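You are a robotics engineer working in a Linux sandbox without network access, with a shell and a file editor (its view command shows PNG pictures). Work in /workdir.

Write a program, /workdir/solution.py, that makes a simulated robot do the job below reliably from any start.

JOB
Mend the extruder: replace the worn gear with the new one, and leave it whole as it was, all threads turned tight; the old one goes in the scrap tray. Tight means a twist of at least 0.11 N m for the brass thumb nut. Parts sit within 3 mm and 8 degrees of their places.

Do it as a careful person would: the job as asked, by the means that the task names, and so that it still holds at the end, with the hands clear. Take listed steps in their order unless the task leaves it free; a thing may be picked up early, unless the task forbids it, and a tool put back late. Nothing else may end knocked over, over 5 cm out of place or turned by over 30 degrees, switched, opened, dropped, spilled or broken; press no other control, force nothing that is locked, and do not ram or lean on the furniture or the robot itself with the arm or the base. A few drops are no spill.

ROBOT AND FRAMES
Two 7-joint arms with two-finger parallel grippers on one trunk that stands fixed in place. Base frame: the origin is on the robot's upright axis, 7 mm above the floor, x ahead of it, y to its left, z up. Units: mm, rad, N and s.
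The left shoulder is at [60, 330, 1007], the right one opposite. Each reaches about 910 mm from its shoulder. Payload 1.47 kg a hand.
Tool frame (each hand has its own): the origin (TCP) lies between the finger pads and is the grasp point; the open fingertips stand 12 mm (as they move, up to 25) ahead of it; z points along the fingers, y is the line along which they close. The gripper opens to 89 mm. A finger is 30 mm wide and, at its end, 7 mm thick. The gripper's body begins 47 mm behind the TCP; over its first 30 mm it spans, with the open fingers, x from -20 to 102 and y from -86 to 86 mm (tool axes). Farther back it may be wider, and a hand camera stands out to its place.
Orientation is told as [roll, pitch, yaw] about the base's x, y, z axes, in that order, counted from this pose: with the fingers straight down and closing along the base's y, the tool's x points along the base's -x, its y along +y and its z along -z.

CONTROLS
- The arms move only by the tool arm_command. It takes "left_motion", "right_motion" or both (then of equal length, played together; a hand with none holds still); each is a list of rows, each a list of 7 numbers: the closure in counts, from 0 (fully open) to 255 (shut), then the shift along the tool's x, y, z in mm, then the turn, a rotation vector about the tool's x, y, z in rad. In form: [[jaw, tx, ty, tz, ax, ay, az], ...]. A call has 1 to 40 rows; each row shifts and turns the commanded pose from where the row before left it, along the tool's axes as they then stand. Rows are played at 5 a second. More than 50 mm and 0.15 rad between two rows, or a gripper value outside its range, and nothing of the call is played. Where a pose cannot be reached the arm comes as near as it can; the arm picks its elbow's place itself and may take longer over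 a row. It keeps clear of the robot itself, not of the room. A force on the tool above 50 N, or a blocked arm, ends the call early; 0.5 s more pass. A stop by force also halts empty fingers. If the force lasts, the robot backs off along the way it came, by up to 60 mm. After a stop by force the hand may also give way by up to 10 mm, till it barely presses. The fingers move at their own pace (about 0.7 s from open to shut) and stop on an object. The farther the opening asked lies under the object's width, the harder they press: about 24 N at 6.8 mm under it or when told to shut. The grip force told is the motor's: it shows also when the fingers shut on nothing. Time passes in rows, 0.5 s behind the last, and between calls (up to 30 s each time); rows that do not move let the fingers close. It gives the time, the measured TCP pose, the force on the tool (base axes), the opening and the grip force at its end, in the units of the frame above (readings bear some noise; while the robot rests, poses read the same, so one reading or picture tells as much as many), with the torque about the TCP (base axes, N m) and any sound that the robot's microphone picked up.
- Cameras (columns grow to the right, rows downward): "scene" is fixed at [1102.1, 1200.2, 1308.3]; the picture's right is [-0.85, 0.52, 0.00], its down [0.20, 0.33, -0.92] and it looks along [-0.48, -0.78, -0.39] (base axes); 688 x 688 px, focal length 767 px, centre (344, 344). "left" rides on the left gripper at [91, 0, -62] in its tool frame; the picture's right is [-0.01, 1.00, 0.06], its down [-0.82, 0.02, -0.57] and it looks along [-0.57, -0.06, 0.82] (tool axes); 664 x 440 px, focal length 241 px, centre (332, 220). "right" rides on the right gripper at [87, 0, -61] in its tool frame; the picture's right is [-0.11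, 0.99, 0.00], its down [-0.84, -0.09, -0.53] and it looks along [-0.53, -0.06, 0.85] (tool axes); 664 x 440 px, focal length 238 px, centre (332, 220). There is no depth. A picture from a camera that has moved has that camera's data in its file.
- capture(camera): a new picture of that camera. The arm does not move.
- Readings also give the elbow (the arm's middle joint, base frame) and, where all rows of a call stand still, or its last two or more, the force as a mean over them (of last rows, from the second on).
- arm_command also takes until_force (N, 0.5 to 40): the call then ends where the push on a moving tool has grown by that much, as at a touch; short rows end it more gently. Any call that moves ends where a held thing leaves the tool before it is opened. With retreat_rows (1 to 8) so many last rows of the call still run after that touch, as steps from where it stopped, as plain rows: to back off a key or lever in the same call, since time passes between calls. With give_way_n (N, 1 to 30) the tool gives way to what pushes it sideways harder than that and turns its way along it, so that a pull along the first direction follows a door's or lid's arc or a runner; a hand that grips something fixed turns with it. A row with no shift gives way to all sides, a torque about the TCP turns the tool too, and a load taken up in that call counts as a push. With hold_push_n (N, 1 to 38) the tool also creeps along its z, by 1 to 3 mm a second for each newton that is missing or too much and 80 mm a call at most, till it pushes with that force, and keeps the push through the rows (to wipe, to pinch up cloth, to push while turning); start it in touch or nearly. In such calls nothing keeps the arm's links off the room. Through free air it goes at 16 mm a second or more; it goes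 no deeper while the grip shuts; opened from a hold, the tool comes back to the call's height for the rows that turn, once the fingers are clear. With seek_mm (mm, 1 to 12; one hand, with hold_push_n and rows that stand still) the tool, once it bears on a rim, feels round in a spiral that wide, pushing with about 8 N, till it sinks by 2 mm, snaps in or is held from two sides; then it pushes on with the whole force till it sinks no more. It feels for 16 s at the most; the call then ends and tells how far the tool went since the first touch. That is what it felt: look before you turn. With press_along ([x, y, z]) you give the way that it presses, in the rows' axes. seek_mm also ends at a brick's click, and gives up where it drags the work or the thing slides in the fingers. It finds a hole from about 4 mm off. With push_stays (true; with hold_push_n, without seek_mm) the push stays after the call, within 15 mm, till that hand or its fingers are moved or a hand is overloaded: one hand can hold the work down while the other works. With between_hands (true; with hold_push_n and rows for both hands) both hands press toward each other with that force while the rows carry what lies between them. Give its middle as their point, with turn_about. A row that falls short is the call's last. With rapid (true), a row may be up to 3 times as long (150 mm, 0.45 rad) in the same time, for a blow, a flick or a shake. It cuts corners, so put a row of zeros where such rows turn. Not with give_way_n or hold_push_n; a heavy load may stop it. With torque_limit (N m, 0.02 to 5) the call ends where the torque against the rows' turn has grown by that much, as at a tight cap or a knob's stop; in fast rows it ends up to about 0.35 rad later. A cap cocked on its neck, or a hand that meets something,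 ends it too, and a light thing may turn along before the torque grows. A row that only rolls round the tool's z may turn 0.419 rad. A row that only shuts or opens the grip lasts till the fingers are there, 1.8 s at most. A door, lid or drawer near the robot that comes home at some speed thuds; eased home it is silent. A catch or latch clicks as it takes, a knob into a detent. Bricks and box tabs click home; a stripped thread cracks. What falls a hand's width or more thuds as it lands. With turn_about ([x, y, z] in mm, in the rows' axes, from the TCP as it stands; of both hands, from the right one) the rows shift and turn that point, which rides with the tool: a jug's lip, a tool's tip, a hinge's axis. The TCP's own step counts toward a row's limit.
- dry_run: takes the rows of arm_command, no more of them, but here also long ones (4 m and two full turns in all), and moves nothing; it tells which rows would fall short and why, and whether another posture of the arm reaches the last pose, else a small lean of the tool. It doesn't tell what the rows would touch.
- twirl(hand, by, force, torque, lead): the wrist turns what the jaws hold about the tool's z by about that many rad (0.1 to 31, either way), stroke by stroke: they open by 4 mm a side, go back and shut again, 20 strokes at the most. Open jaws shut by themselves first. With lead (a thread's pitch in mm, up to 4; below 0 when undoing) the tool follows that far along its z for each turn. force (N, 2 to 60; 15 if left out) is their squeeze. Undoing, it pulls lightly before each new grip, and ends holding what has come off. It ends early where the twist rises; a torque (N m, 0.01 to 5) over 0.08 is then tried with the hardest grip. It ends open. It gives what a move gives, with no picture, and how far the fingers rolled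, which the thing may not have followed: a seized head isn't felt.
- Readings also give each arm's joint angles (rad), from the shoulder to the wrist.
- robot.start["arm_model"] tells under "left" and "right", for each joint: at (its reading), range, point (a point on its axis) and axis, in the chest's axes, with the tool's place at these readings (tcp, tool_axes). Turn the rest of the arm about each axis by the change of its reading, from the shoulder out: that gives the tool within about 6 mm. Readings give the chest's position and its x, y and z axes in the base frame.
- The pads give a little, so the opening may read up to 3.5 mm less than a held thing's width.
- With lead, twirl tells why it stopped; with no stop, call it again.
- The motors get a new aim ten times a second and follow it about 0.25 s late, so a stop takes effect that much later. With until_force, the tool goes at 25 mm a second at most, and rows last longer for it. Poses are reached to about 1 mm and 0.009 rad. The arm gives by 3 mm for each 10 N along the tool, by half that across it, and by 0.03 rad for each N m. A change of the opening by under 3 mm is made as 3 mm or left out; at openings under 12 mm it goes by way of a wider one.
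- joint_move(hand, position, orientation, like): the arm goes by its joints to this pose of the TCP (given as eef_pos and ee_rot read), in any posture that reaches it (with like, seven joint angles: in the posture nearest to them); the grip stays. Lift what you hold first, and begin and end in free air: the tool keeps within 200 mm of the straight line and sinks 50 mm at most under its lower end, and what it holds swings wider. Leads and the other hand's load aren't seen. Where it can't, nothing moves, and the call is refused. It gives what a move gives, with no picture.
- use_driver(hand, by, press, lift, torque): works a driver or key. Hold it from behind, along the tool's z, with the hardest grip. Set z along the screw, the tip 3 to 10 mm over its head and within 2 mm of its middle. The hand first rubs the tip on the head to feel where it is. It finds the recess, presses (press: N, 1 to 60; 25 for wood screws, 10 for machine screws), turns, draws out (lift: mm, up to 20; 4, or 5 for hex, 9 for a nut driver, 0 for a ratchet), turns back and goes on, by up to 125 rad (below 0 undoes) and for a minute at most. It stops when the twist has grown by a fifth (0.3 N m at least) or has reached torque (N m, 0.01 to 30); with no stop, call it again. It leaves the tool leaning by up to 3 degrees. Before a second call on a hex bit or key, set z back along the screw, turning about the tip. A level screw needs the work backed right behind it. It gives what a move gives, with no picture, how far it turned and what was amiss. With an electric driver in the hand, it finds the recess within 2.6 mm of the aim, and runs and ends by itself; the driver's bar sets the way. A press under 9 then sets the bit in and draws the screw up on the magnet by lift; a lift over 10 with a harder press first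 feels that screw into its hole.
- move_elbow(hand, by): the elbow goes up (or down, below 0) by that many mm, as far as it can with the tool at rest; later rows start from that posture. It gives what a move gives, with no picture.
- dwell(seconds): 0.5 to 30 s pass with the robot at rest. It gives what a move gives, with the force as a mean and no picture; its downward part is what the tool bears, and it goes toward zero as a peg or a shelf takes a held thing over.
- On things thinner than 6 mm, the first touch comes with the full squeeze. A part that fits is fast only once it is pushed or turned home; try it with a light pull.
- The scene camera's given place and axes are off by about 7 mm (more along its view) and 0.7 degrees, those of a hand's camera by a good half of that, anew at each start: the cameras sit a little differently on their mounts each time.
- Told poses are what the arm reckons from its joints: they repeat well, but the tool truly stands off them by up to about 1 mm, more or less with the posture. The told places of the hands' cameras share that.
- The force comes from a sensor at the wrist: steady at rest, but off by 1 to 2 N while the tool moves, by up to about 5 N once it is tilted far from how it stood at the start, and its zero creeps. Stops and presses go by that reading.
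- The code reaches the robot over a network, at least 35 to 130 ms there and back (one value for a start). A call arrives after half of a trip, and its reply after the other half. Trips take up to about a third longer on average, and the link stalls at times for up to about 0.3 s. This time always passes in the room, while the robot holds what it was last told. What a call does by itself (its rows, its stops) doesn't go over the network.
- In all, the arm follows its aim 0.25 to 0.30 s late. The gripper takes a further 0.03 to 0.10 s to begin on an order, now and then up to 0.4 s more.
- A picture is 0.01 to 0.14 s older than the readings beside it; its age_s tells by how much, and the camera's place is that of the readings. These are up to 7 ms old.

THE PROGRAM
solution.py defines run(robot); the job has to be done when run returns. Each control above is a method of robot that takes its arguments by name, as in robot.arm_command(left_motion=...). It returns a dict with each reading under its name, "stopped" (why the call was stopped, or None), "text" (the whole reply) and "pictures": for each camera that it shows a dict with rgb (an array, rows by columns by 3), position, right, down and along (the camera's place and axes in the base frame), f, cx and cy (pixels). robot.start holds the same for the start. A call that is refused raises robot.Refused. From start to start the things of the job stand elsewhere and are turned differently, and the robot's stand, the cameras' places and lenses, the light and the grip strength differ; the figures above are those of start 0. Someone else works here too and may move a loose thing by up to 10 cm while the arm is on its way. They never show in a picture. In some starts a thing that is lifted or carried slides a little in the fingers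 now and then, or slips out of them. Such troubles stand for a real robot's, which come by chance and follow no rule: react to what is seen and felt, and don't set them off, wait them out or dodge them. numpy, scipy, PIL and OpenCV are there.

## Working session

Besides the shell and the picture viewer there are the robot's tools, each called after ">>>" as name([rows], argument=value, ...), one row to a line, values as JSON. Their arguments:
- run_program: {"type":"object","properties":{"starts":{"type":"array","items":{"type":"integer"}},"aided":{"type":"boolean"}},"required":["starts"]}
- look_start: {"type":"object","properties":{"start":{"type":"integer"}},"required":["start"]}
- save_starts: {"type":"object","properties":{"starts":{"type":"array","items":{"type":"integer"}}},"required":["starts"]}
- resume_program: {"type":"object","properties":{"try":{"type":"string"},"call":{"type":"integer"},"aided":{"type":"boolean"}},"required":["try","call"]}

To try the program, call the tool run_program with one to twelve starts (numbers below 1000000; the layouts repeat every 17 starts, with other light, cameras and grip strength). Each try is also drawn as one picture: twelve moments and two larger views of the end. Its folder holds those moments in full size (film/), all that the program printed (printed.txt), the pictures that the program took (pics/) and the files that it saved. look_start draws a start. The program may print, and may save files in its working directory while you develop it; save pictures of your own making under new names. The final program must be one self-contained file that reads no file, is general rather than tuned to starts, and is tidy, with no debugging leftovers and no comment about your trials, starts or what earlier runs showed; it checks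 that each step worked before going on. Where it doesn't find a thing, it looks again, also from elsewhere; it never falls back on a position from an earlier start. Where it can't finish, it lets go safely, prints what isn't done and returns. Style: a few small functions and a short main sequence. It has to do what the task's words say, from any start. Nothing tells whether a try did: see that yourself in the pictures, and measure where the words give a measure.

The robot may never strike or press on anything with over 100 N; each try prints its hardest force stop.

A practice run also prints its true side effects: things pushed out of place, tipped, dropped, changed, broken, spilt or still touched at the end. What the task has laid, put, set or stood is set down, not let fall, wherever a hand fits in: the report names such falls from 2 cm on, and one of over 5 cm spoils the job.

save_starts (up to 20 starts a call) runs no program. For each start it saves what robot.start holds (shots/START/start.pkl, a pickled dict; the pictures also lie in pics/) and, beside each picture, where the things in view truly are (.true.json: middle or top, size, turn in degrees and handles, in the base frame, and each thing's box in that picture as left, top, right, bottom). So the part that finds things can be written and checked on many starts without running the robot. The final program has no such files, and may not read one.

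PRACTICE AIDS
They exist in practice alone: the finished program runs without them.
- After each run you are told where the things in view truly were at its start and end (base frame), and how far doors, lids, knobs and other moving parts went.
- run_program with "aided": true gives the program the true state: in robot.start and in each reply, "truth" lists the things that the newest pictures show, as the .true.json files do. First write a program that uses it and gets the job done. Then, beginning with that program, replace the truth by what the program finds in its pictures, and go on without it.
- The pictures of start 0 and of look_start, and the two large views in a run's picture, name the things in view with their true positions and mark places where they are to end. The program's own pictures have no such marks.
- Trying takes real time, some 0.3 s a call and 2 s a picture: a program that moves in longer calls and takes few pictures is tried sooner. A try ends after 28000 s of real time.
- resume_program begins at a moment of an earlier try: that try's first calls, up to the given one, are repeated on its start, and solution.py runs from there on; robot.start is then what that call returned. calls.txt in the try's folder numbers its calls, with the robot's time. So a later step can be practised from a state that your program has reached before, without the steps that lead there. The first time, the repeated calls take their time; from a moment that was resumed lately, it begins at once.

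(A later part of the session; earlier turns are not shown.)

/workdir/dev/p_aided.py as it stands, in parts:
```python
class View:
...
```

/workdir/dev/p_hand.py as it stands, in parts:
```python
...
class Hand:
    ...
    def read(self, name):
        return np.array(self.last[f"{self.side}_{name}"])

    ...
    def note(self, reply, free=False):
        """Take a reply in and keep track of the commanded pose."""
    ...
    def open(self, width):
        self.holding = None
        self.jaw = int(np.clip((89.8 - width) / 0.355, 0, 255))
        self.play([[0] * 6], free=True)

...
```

```bash
cd /workdir; cat dev/p_aided.py; cat dev/p_log.py
```

```text
class View:
    def __init__(self, picture):
        self.rgb, self.f = picture["rgb"], picture["f"]
        self.centre = np.array([picture["cx"], picture["cy"]]) - 0.5
        self.place = np.array(picture["position"])
        self.axes = np.array([picture[k] for k in ("right", "down", "along")])
        log = np.log(cv2.GaussianBlur(self.rgb.astype(np.float32), (0, 0), 0.8) + 6)
        tone = np.dstack([log[..., 0] - log[..., 1], log[..., 1] - log[..., 2], log.mean(2)])
        flat = tone.reshape(-1, 3)
        warm = flat[(flat[:, 0] > 0) & (flat[:, 0] < 0.5) & (flat[:, 0] + flat[:, 1] > 0.3)]
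        warm = warm[warm[:, 2] > np.percentile(warm[:, 2], 85) - 0.5]
        self.tone = tone - np.median(warm, axis=0)

    def project(self, points):
        q = (points - self.place) @ self.axes.T
        return self.f * q[..., :2] / np.maximum(q[..., 2:], 1) + self.centre

    def at(self, points):
        uv = self.project(points).astype(np.float32)
        return cv2.remap(self.tone, uv, None, cv2.INTER_LINEAR, borderValue=(9, 9, 9))


CELL = 4.0
GRID = np.stack(np.meshgrid(np.arange(300, 950, CELL), np.arange(-600, 700, CELL), indexing="ij"), -1)


class Part:
    def __init__(self, name, width, height, level, flat, stud=0):
        self.name, self.width, self.height, self.level, self.flat, self.stud = name, width, height, level, flat, stud
        self.xy, self.yaw, self.z, self.seat = None, 0.0, 0.0, True


def truth(name, near=None):
    T=[t for t in SPY.last['truth'] if t['name']==name and 'centre' in t]
    if not T: raise Failed('no truth for '+name)
    if near is not None: T.sort(key=lambda t:gap(t['centre'],near))
    return T[0]


class Job:
    def __init__(self, robot):
        self.robot = robot
        self.left, self.right = Hand(robot, "left"), Hand(robot, "right")
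        self.bare = np.zeros(GRID.shape[:2], bool)
        self.trays = {}

    def look(self, hand, tag=''):
        hand.note(self.robot.capture(camera=hand.side), free=True)
        print('LOOK',tag)
        view = View(hand.last["pictures"][hand.side])
        cells = np.dstack([GRID, np.full(GRID.shape[:2], self.bench)])
        t = view.at(cells)
        near = np.linalg.norm(GRID - view.place[:2], axis=2) < 1.8 * (view.place[2] - self.bench)
        self.bare |= near & (np.hypot(t[..., 0], t[..., 1]) < 0.17) & (abs(t[..., 2]) < 0.6)
        for n in ('scrap tray','spares tray'):
            try: t=truth(n); self.trays[n]=(np.array(t['centre'][:2]),np.radians(t['yaw']),t['size'][0]/2)
            except Failed: pass
        return view

    def rooms(self, but=None):
        def box(xy, yaw, half):
            return (abs((GRID - xy) @ turned(yaw)[:2, :2]) < half).all(2)
        bare = ndimage.binary_opening(self.bare, iterations=2)
        bare = ndimage.binary_closing(bare, iterations=1)
        cols = bare.any(0)
        slope, at = stats.siegelslopes(bare.argmax(0)[cols], np.flatnonzero(cols))
        front = np.arange(len(bare))[:, None] < at + slope * np.arange(bare.shape[1]) + 2
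        low = box(self.xy, self.yaw, np.array([65, 55]) * self.scale)
        known = box(self.xy, self.yaw, np.array([85, 75]))
        for xy, yaw, half in self.trays.values():
            low |= box(xy, yaw, half); known |= box(xy, yaw, half + 25)
        for p in self.parts:
            if not p.seat and p is not but:
                low |= box(p.xy, p.yaw, p.width / 2 + 2)
        tall = (~bare & ~front & ~known & (GRID[...,1]>self.xy[1])) | box(self.xy, self.yaw, np.array([30, 40]))
        low |= ~bare & ~front
        return [ndimage.distance_transform_edt(~m) * CELL for m in (low, tall, front)]

    def clearance(self, rooms, xy, yaw, width):
        def least(room, xs, ys):
            own = np.stack(np.meshgrid(xs, ys), -1).reshape(-1, 2)
            c, s = np.cos(yaw)[..., None], np.sin(yaw)[..., None]
            px = xy[..., :1] + c * own[:, 0] - s * own[:, 1]
            py = xy[..., 1:] + s * own[:, 0] + c * own[:, 1]
            at = [(px - GRID[0, 0, 0]) / CELL, (py - GRID[0, 0, 1]) / CELL]
            return ndimage.map_coordinates(room, at, order=1, mode="nearest").min(-1)
        h = max(16, width / 2)
        return np.minimum(least(rooms[0], [-h, 0, h], np.linspace(-1, 1, 5) * (width / 2 + 24)),
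                          least(rooms[1], np.linspace(-115, 45, 7), np.linspace(-86, 86, 7)))

    def free_spot(self, part, hands):
        rooms = self.rooms(part)
        ok = (rooms[0] > part.width / 2) & (rooms[2] > part.width * 0.7 + 20)
        for hand in hands:
            ok &= hand.spare(GRID, self.high) > 0
        ok[::2] = ok[:, ::2] = False
        xy = GRID[ok][:, None]
        best = []
        for hand in hands:
            yaw = hand.facing(xy, np.linspace(-1, 1, 17) * (PI - WRIST_SPARE))
            room = np.minimum(self.clearance(rooms, xy, yaw, part.width), 18) - 0.5 * abs(wrap(yaw))
            best.append((room.max(1), yaw[np.arange(len(yaw)), room.argmax(1)]))
        room = np.min([b[0] for b in best], axis=0)
        i = np.argmax(room + np.minimum(rooms[2][ok], 90) / 15 - np.linalg.norm(xy[:, 0] - self.xy, axis=1) / 40)
        print('spot', part.name, xy[i, 0], room[i], best[0][1][i])
        return xy[i, 0], best[0][1][i]

    def grip_yaw(self, hand, part):
        if part.flat: yaws = part.yaw + PI / 2 + np.array([0, PI])
        else: yaws = np.arange(24) * PI / 12
        yaws = yaws[abs(hand.wrist(part.xy, yaws)) < PI - WRIST_SPARE]
        room = np.minimum(self.clearance(self.rooms(part), part.xy, yaws, part.width), 15)
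        if part.z > self.bench + 2 and 'spares tray' in self.trays:
            xy,yaw,half=self.trays['spares tray']
            own=np.array([[a,b] for a in (-15,15) for b in (-24,24)])
            room=np.array([-abs((part.xy+own@turned(y)[:2,:2].T-xy)@turned(yaw)[:2,:2]).max() for y in yaws])
        return yaws[np.argmax(room - abs(hand.wrist(part.xy, yaws) - hand.wrist(hand.pos, hand.yaw)))]

    def rise(self, hand):
        if hand.pos[2] < self.high - 5:
            to = hand.within_reach(hand.aim, self.high)
            if gap(to, hand.aim) > 1: hand.go([*hand.aim[:2], self.bench + 85])
            hand.go(to)

    def over(self, hand, xy, yaw, z=None):
        other = self.right if hand is self.left else self.left
        if getattr(self,'busy',None) is other: self.park(other)
        self.busy = hand
        self.rise(hand)
        hand.go(hand.within_reach(xy, z or self.high), yaw)

    def park(self, hand):
        self.rise(hand)
        xy = hand.shoulder[:2] + [330, 80 if hand is self.left else -80]
        hand.go([*xy, 1170], hand.facing(xy, np.clip(hand.wrist(hand.pos, hand.yaw), -2.6, 2.6)))

    def work_yaw(self, yaw, period=PI):
        middle = self.left.facing(self.xy, WRIST_SPARE - PI / 2)
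        return middle + wrap(yaw - middle, period)

    def see_extruder(self, yaw, tag, z=None, off=(0,0)):
        self.over(self.left, self.xy+off, yaw, z)
        self.look(self.left, 'ex '+tag)
        t = truth('extruder'); self.xy = np.array(t['centre'][:2]); self.yaw = np.radians(t['yaw'])
        try: self.xy=(self.xy+np.array(truth('gear cover')['centre'][:2]))/2 if gap(self.xy,truth('gear cover')['centre'])<2 else self.xy
        except Failed: pass

    def seat_of(self, part):
        return self.xy + turned(self.yaw)[:2, :2] @ np.array([1, 1]) * 19.1 * self.scale * part.stud

    def seat_yaw(self, part):
        if part.stud: return self.left.facing(self.seat_of(part), WRIST_SPARE - PI)
        return self.work_yaw(self.yaw + (PI / 2 if part.flat else 0))

    def survey(self):
        SPY.last = self.robot.start
        try: t = truth('extruder')
        except Failed: raise
        self.xy, self.yaw, self.scale = np.array(t['centre'][:2]), np.radians(t['yaw']), t['size'][0] / 130
        self.bench = t['foot_top_z'][0] + 0.0
        self.high = self.bench + 114 * self.scale + 46
        s = self.scale
        self.nuts = [Part('brass thumb nut', 17 * s, 13 * s, 100 * s, False, k) for k in (1, -1)]
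        self.plates = [Part(n, 50 * s, h * s, z * s, True) for n, h, z in
                       (('cooling fan', 11, 89), ('finned cooler', 12, 77), ('gear cover', 17, 60))]
        self.worn, self.new = (Part(n, 14.7 * s, 15.3 * s, 60 * s, False) for n in ('worn gear', 'new gear'))
        self.parts = self.nuts + self.plates + [self.worn, self.new]
        self.new.seat = False; self.new.xy=np.zeros(2)
        self.park(self.right)
        L = self.left
        xy=np.array([540, 0.])
        L.go([*xy, self.bench + 240], L.facing(xy, WRIST_SPARE - PI))
        self.look(L, 'survey')
        self.new.xy = np.array(truth('new gear')['centre'][:2])
        self.busy = L
        f = lambda w: L.facing(self.xy, WRIST_SPARE - PI + w)
        self.see_extruder(f(0), 'cal', self.bench + 240, (-40,0))
        for w in (0, PI / 2, PI): self.see_extruder(f(w), 'cal')
        short = -min(L.spare(self.seat_of(n), self.high) for n in self.nuts)
        if short > 0:
            print('draw nearer', short)
            yaw = self.seat_yaw(self.plates[2]); L.open(72)
            self.over(L, self.xy, yaw); L.go([*self.xy, self.high-15], exact=True)
            L.feel(self.bench + 55 * s + 23.6); L.shut()
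            L.move(L.aim - (short + 5) * turned(L.bearing(self.xy))[:, 0], step=3)
            self.xy = L.pos[:2]; L.open(72); self.see_extruder(yaw, 'drawn')

    def take_off(self, part):
        L = self.left
        L.open(part.width + 18 if part.flat else 60)
        self.see_extruder(self.seat_yaw(part), 'before '+part.name)
        L.open(part.width + (18 if part.flat else 10))
        xy, foot = self.seat_of(part), self.bench + part.level
        part.hang = 2.5 if part.flat else 4 if part.stud else 7
        L.go([*xy, self.bench + (114 if part.stud else 107) * self.scale + 30], self.seat_yaw(part), exact=True)
        if L.feel(foot + part.hang + tip_length(part.width)): raise Again('fingers met something')
        print('grip', part.name, L.shut(), L.read('ft_force'))
        if part.stud:
            for _ in range(5):
                stop = L.twirl(by=-31, lead=-0.7, torque=0.6, force=20)
                print('twirl', stop, L.last.get('fingers rolled'), L.pos)
                if 'come off' in stop: break
            else: raise Failed('nut does not come off')
        L.holding = part; part.twist = self.yaw - L.yaw
        part.seat = False; part.xy = xy
        if L.feel(self.bench + 107 * self.scale + 5 + part.hang + tip_length(part.width), force=9): raise Failed('stuck')

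    def set_down(self, hand, part, xy, yaw, floor=0):
        self.over(hand, xy, yaw)
        self.look(hand, 'held over spot '+part.name)
        z = self.bench + floor + part.hang + tip_length(part.width)
        hand.go([*xy, z + 60]); hand.go([*xy, z + 15])
        met = hand.feel(z - 12, 3)
        print('set down', part.name, met, hand.pos[2] - z)
        part.xy, part.z, part.yaw = hand.pos[:2], self.bench + floor, hand.yaw + part.twist
        hand.open(part.width + 16)

    def pick(self, hand, part):
        hand.open(70)
        self.over(hand, part.xy, self.grip_yaw(hand, part))
        self.look(hand, 'find '+part.name)
        t = truth(part.name, part.xy)
        print('found', t, 'expected', part.xy)
        if t['tilt'] > 10: raise Failed('tilted')
        part.xy, part.yaw, part.z = np.array(t['centre'][:2]), np.radians(t['yaw']), t['foot_top_z'][0]
        hand.open(part.width + (18 if part.flat else 12))
        part.hang = 2.5 if part.flat else 4 if part.stud else 7
        z = part.z + part.hang + tip_length(part.width)
        yaw = self.grip_yaw(hand, part)
        if gap(hand.pos, part.xy) > 15 or abs(wrap(yaw-hand.yaw))>.2: self.over(hand, part.xy, yaw)
        hand.go([*part.xy, z + 50], yaw); hand.go([*part.xy, z + 30], yaw, exact=True)
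        if hand.feel(z): raise Again('fingers met something')
        w = hand.shut(); print('grip', part.name, w)
        if abs(w - part.width) > 3.5: hand.open(part.width+16); raise Again('missed')
        hand.holding = part; part.twist = part.yaw - hand.yaw

    def fit(self, part):
        L = self.left
        yaw = self.yaw - part.twist if part.flat else self.seat_yaw(part) + (PI if part.stud else 0)
        self.over(L, self.seat_of(part), yaw)
        self.look(L, 'held over seat '+part.name)
        t = truth('extruder'); self.xy = np.array(t['centre'][:2]); self.yaw = np.radians(t['yaw'])
        xy = self.seat_of(part); base = self.bench + part.hang + tip_length(part.width)
        L.go([*xy, base + 107 * self.scale + 6], self.yaw - part.twist if part.flat else yaw, exact=True)
        met = L.feel(base + part.level - 6)
        print('touch', part.name, met, L.pos[2] - base - part.level)
        if part.stud or L.pos[2] - base - part.level > 6:
            stop = L.play([[0] * 6] * 3, hold_push_n=8, seek_mm=6)
            print('seek', stop, L.last.get('the left tool went since the first touch'), L.pos[2] - base - part.level)
        if L.pos[2] - base - part.level > 8: raise Failed('not on')
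        L.open(part.width + (16 if part.flat else 9)); part.seat = True
        L.feel(base + 107 * self.scale + 10)
        L.open(part.width + 18 if part.flat else 60)
        self.see_extruder(yaw, 'after '+part.name)
        if part.stud:
            xy = self.seat_of(part)
            L.open(part.width + 10)
            L.go([*xy, self.bench + 117 * self.scale + 30], yaw, exact=True)
            L.feel(self.bench + part.level + 6.5 + 26)
            for _ in range(4):
                stop = L.twirl(by=31, lead=0.7, torque=0.16, force=15)
                print('twirl', stop, [l for l in L.last['text'].split('\n') if not l.startswith(('left_','right_','chest','clock'))], L.pos, L.read('moment'))
                if stop: break

    def retry(self, step):
        for _ in range(5):
            try: return step()
            except Again as e:
                print('AGAIN', e)
                for h in (self.left, self.right):
                    if h.holding: raise Failed('held')
        raise Failed('too many')

    def hand_for(self, xy):
        return self.left if self.left.spare(xy, self.bench + 120) > 0 else self.right

    def get(self, hand, part):
        if part.seat: return self.take_off(part)
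        if hand.spare(part.xy, self.bench + 120) < 0:
            other = self.right if hand is self.left else self.left
            spot = self.free_spot(part, [other, hand])
            self.pick(other, part); self.set_down(other, part, *spot)
        self.pick(hand, part)

    def aside(self, part):
        self.get(self.left, part)
        self.set_down(self.left, part, *self.free_spot(part, [self.left]))

    def scrap(self):
        part = self.worn
        xy = self.trays['scrap tray'][0]
        hand = self.hand_for(xy)
        if hand is self.right and part.seat:
            self.take_off(part); self.set_down(self.left, part, *self.free_spot(part, [self.left, self.right]))
        self.get(hand, part)
        xy = self.trays['scrap tray'][0]
        xy = hand.within_reach(xy, self.bench + 90)[:2]
        self.set_down(hand, part, xy, hand.facing(xy, np.clip(hand.wrist(xy, 0), -2.7, 2.7)), 4)

    def back(self, part):
        self.get(self.left, part); self.fit(part)


def run(robot):
    j = Job(robot)
    j.survey()
    for p in j.nuts + j.plates: j.retry(lambda: j.aside(p))
    j.retry(j.scrap)
    for p in [j.new] + j.plates[::-1] + j.nuts: j.retry(lambda: j.back(p))
    j.left.open(60); j.see_extruder(j.left.yaw if abs(j.left.wrist(j.xy,j.left.yaw))<2.7 else j.seat_yaw(j.nuts[0]), 'end')
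    j.park(j.left)


# ---- dev only
import pickle, time
class _Spy:
    def __init__(s, robot):
        s.r=robot; s.start=robot.start; s.Refused=robot.Refused; s.log=[]; s.n=0; s.T={}
        s.log.append(('start',{},{k:v for k,v in robot.start.items()}))
    def __getattr__(s, name):
        f=getattr(s.r,name)
        def call(**k):
            r=f(**k); s.n+=1; s.last=r
            s.log.append((name,k,r))
            return r
        return call
    def save(s): pickle.dump(s.log,open('log.pkl','wb'))
_run=run
def run(robot):
    global SPY
    SPY=_Spy(robot)
    import builtins
    p=builtins.print
    def pr(*a,**k):
        m=' '.join(str(np.round(x,2)) if isinstance(x,(np.ndarray,float)) else str(x) for x in a)
        SPY.log.append(('print',{},m)); p('[%d]'%SPY.n,m)
    globals()['print']=pr
    try: _run(SPY)
    finally: SPY.save(); p('cpu',round(time.process_time(),1))
```

```bash
cd /workdir; python3 - <<'E'
s=open('dev/p_aided.py').read()
s=s.replace("""        hand.note(self.robot.capture(camera=hand.side), free=True)
        print('LOOK',tag)
        view = View(hand.last["pictures"][hand.side])
""","""        view = View(self.robot.capture(camera=hand.side)["pictures"][hand.side])
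        print('LOOK',tag)
""")
open('dev/p_aided.py','w').write(s)
E
cat dev/p_hand.py dev/p_aided.py dev/p_log.py > solution.py; python3 -c "import ast;ast.parse(open('solution.py').read())"; nproc; free -g; cat runs/011_start8/printed.txt
```

```text
2
               total        used        free      shared  buff/cache   available
Mem:               3           0           3           0           0           3
Swap:              0           0           0
cpu 0.5
Traceback (most recent call last):
  File "solution.py", line 494, in run
    try: _run(SPY)
         ~~~~^^^^^
  File "solution.py", line 462, in run
    j.survey()
    ~~~~~~~~^^
  File "solution.py", line 329, in survey
    self.look(L, 'survey')
    ~~~~~~~~~^^^^^^^^^^^^^
  File "solution.py", line 204, in look
    hand.note(self.robot.capture(camera=hand.side), free=True)
    ~~~~~~~~~^^^^^^^^^^^^^^^^^^^^^^^^^^^^^^^^^^^^^^^^^^^^^^^^^
  File "solution.py", line 93, in note
    off = Rotation.from_matrix(self.axes @ self.aim_axes.T).as_rotvec()
                               ^^^^^^^^^
  File "solution.py", line 61, in axes
    return Rotation.from_euler("xyz", self.read("ee_rot")).as_matrix() @ FINGERS_DOWN
                                      ~~~~~~~~~^^^^^^^^^^
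  File "solution.py", line 53, in read
    return np.array(self.last[f"{self.side}_{name}"])
                    ~~~~~~~~~^^^^^^^^^^^^^^^^^^^^^^^
KeyError: 'left_ee_rot'
```

>>> run_program(starts=[8,19], aided=true)

```text
start 8: the program ran to its end; ended at 1047 s after 278 calls; force stops 0; side effects: none; picture: runs/012_start8/film.png
truly, at the start (base frame, mm): extruder middle [612.0, 165.0, 908.0], turned -145.0 degrees; new gear middle [572.0, -13.0, 867.0], turned -118.0 degrees; gear cover middle [612.0, 165.0, 922.0], turned -145.0 degrees; finned cooler middle [612.0, 165.0, 936.0], turned -145.0 degrees; cooling fan middle [612.0, 165.0, 947.0], turned -145.0 degrees; brass thumb nut middle [616.0, 190.0, 959.0], turned 111.0 degrees; brass thumb nut middle [607.0, 139.0, 959.0], turned -145.0 degrees; scrap tray top [557.0, -180.0, 859.0], turned -83.0 degrees; scrap tray middle [557.0, -180.0, 874.0], turned -83.0 degrees; spares tray middle [593.0, 1.0, 870.0], turned -93.0 degrees
truly, at the end (base frame, mm): extruder middle [608.0, 165.0, 908.0], turned -145.0 degrees; gear cover middle [609.0, 166.0, 922.0], turned -145.0 degrees; finned cooler middle [609.0, 166.0, 936.0], turned -145.0 degrees; cooling fan middle [609.0, 165.0, 947.0], turned -144.0 degrees; brass thumb nut middle [613.0, 191.0, 959.0], turned -97.0 degrees; brass thumb nut middle [604.0, 140.0, 959.0], turned 149.0 degrees; worn gear middle [557.0, -180.0, 867.0], turned 178.0 degrees; scrap tray top [557.0, -180.0, 859.0], turned -83.0 degrees; scrap tray middle [557.0, -180.0, 874.0], turned -83.0 degrees; extruder leaflet middle [576.0, 726.0, 982.0], turned -88.0 degrees; pasted board middle [711.0, 417.0, 858.0], turned -62.0 degrees
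truly, parts that move: hot air gun trigger slides from 0 (shut) to 9 (open) mm: -0 at the start, -0 to -0 on the way, -0 at the end; reflow hot plate start key slides from 0 (shut) to 3 (open) mm: -0 at the start, -0 to -0 on the way, -0 at the end; brass wool slides from 0 (shut) to 10 (open) mm: -0 at the start, -0 to -0 on the way, -0 at the end
] found {'name': 'finned cooler', 'centre': [680.0, 292.0, 861.0], 'size': [49.0, 49.0, 12.0], 'yaw': 63.0, 'tilt': 0, 'foot_top_z': [856.0, 867.0]} expected [680.2 292. ]
[183] grip finned cooler 48.8
[186] LOOK held over seat finned cooler
[188] touch finned cooler True 0.15
[194] LOOK ex after finned cooler
[197] LOOK find cooling fan
[197] found {'name': 'cooling fan', 'centre': [576.0, 332.0, 861.0], 'size': [49.0, 49.0, 11.0], 'yaw': 67.0, 'tilt': 0, 'foot_top_z': [856.0, 866.0]} expected [576.1 332.5]
[204] grip cooling fan 48.3
[207] LOOK held over seat cooling fan
[209] touch cooling fan True -0.38
[215] LOOK ex after cooling fan
[218] LOOK find brass thumb nut
[218] found {'name': 'brass thumb nut', 'centre': [553.0, 252.0, 862.0], 'size': [17.0, 17.0, 13.0], 'yaw': -21.0, 'tilt': 0, 'foot_top_z': [856.0, 868.0]} expected [552.6 252.5]
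[223] grip brass thumb nut 16.8
[226] LOOK held over seat brass thumb nut
[230] touch brass thumb nut True 4.13
[231] seek stopped in row 3 (left hand): it sank and bears again, or is held from two sides; the commanded pose is now the measured one [-2.5, -0.9, -0.2] 4.03
[237] LOOK ex after brass thumb nut
[241] twirl  ['fingers rolled: 19.024', 'strokes: 7'] [605.6 137.6 982.9] [ 0.01  0.1  -0.02]
[242] twirl  ['fingers rolled: 18.85', 'strokes: 7'] [604.7 137.8 980.8] [ 0.02  0.12 -0.02]
[243] twirl the twist at the wrist rose to the torque asked for ['fingers rolled: 0.367', 'strokes: 2', 'stopped: the twist at the wrist rose to the torque asked for'] [604.5 138.  980.8] [ 0.03  0.16 -0.02]
[247] LOOK find brass thumb nut
[247] found {'name': 'brass thumb nut', 'centre': [616.0, 284.0, 862.0], 'size': [17.0, 17.0, 13.0], 'yaw': 37.0, 'tilt': 0, 'foot_top_z': [856.0, 868.0]} expected [616.2 284.4]
[253] grip brass thumb nut 16.8
[256] LOOK held over seat brass thumb nut
[258] touch brass thumb nut True 4.43
[259] seek stopped in row 3 (left hand): it sank and bears again, or is held from two sides; the commanded pose is now the measured one [-1.5, 1.8, -0.4] 3.73
[265] LOOK ex after brass thumb nut
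[271] twirl  ['fingers rolled: 19.024', 'strokes: 7'] [613.  191.2 983.4] [-0.07  0.15 -0.02]
[272] twirl  ['fingers rolled: 19.199', 'strokes: 7'] [613.8 190.7 980.7] [-0.04  0.16 -0.02]
[273] twirl the twist at the wrist rose to the torque asked for ['fingers rolled: 6.004', 'strokes: 6', 'stopped: the twist at the wrist rose to the torque asked for'] [613.3 190.9 980.9] [-0.04  0.11 -0.02]
[277] LOOK ex end
cpu 3.4

start 19: the program ran to its end; ended at 1001 s after 299 calls; force stops 0; side effects: none; picture: runs/012_start19/film.png
truly, at the start (base frame, mm): extruder middle [701.0, 186.0, 917.0], turned -96.0 degrees; new gear middle [627.0, -235.0, 875.0], turned -88.0 degrees; gear cover middle [701.0, 186.0, 931.0], turned -96.0 degrees; finned cooler middle [701.0, 186.0, 946.0], turned -96.0 degrees; cooling fan middle [701.0, 186.0, 957.0], turned -96.0 degrees; brass thumb nut middle [685.0, 207.0, 969.0], turned -96.0 degrees; brass thumb nut middle [718.0, 166.0, 969.0], turned -34.0 degrees; scrap tray top [658.0, -53.0, 868.0], turned -81.0 degrees
truly, at the end (base frame, mm): extruder middle [677.0, 190.0, 917.0], turned -93.0 degrees; gear cover middle [678.0, 190.0, 931.0], turned -93.0 degrees; finned cooler middle [677.0, 190.0, 946.0], turned -93.0 degrees; cooling fan middle [677.0, 189.0, 957.0], turned -93.0 degrees; brass thumb nut middle [659.0, 210.0, 969.0], turned -112.0 degrees; brass thumb nut middle [695.0, 170.0, 969.0], turned 153.0 degrees; worn gear middle [658.0, -52.0, 876.0], turned -174.0 degrees; scrap tray top [659.0, -53.0, 868.0], turned -81.0 degrees; extruder leaflet middle [702.0, 630.0, 1002.0], turned -92.0 degrees; spares tray middle [641.0, -219.0, 878.0], turned -92.0 degrees; rechargeable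 battery middle [687.0, -589.0, 888.0], turned -143.0 degrees
truly, parts that move: hot air gun trigger slides from 0 (shut) to 9 (open) mm: -0 at the start, -0 to -0 on the way, -0 at the end; reflow hot plate start key slides from 0 (shut) to 3 (open) mm: -0 at the start, -0 to -0 on the way, -0 at the end; brass wool slides from 0 (shut) to 10 (open) mm: -0 at the start, -0 to -0 on the way, -0 at the end
gear
[173] touch new gear True -1.04
[179] LOOK ex after new gear
[182] LOOK find gear cover
[182] found {'name': 'gear cover', 'centre': [577.0, 188.0, 872.0], 'size': [49.0, 49.0, 17.0], 'yaw': 98.0, 'tilt': 0, 'foot_top_z': [864.0, 881.0]} expected [576.5 187.6]
[190] grip gear cover 49.3
[193] LOOK held over seat gear cover
[195] touch gear cover True 0.21
[201] LOOK ex after gear cover
[204] LOOK find finned cooler
[204] found {'name': 'finned cooler', 'centre': [593.0, 44.0, 870.0], 'size': [49.0, 49.0, 12.0], 'yaw': -177.0, 'tilt': 0, 'foot_top_z': [864.0, 876.0]} expected [592.6  43.8]
[209] grip finned cooler 49.3
[212] LOOK held over seat finned cooler
[215] touch finned cooler True -0.03
[221] LOOK ex after finned cooler
[224] LOOK find cooling fan
[224] found {'name': 'cooling fan', 'centre': [609.0, 300.0, 869.0], 'size': [49.0, 49.0, 11.0], 'yaw': 64.0, 'tilt': 0, 'foot_top_z': [864.0, 875.0]} expected [608.7 299.9]
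[230] grip cooling fan 49.3
[233] LOOK held over seat cooling fan
[236] touch cooling fan True 0.85
[242] LOOK ex after cooling fan
[245] LOOK find brass thumb nut
[245] found {'name': 'brass thumb nut', 'centre': [664.0, 92.0, 870.0], 'size': [17.0, 17.0, 13.0], 'yaw': -145.0, 'tilt': 0, 'foot_top_z': [864.0, 877.0]} expected [664.   91.7]
[250] grip brass thumb nut 16.7
[253] LOOK held over seat brass thumb nut
[255] touch brass thumb nut True 4.0
[256] seek None [0.4, -3.1, -2.1] 1.9
[262] LOOK ex after brass thumb nut
[267] twirl  ['fingers rolled: 19.024', 'strokes: 7'] [697.9 166.3 993.4] [-0.08  0.06  0.  ]
[268] twirl the twist at the wrist rose to the torque asked for ['fingers rolled: 14.818', 'strokes: 7', 'stopped: the twist at the wrist rose to the torque asked for'] [698.2 166.8 992. ] [-0.02  0.05  0.  ]
[272] LOOK find brass thumb nut
[272] found {'name': 'brass thumb nut', 'centre': [601.0, 109.0, 870.0], 'size': [17.0, 17.0, 13.0], 'yaw': -66.0, 'tilt': 0, 'foot_top_z': [864.0, 877.0]} expected [600.2 108.2]
[277] grip brass thumb nut 17.3
[280] LOOK held over seat brass thumb nut
[282] touch brass thumb nut True 3.9
[283] seek None [-6.8, 3.1, -1.8] 1.9
[289] LOOK ex after brass thumb nut
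[293] twirl  ['fingers rolled: 19.024', 'strokes: 7'] [660.5 209.7 993.2] [ 0.02  0.08 -0.01]
[294] twirl the twist at the wrist rose to the torque asked for ['fingers rolled: 14.818', 'strokes: 7', 'stopped: the twist at the wrist rose to the torque asked for'] [659.6 210.1 991.1] [ 0.08  0.09 -0.01]
[298] LOOK ex end
cpu 3.5
```

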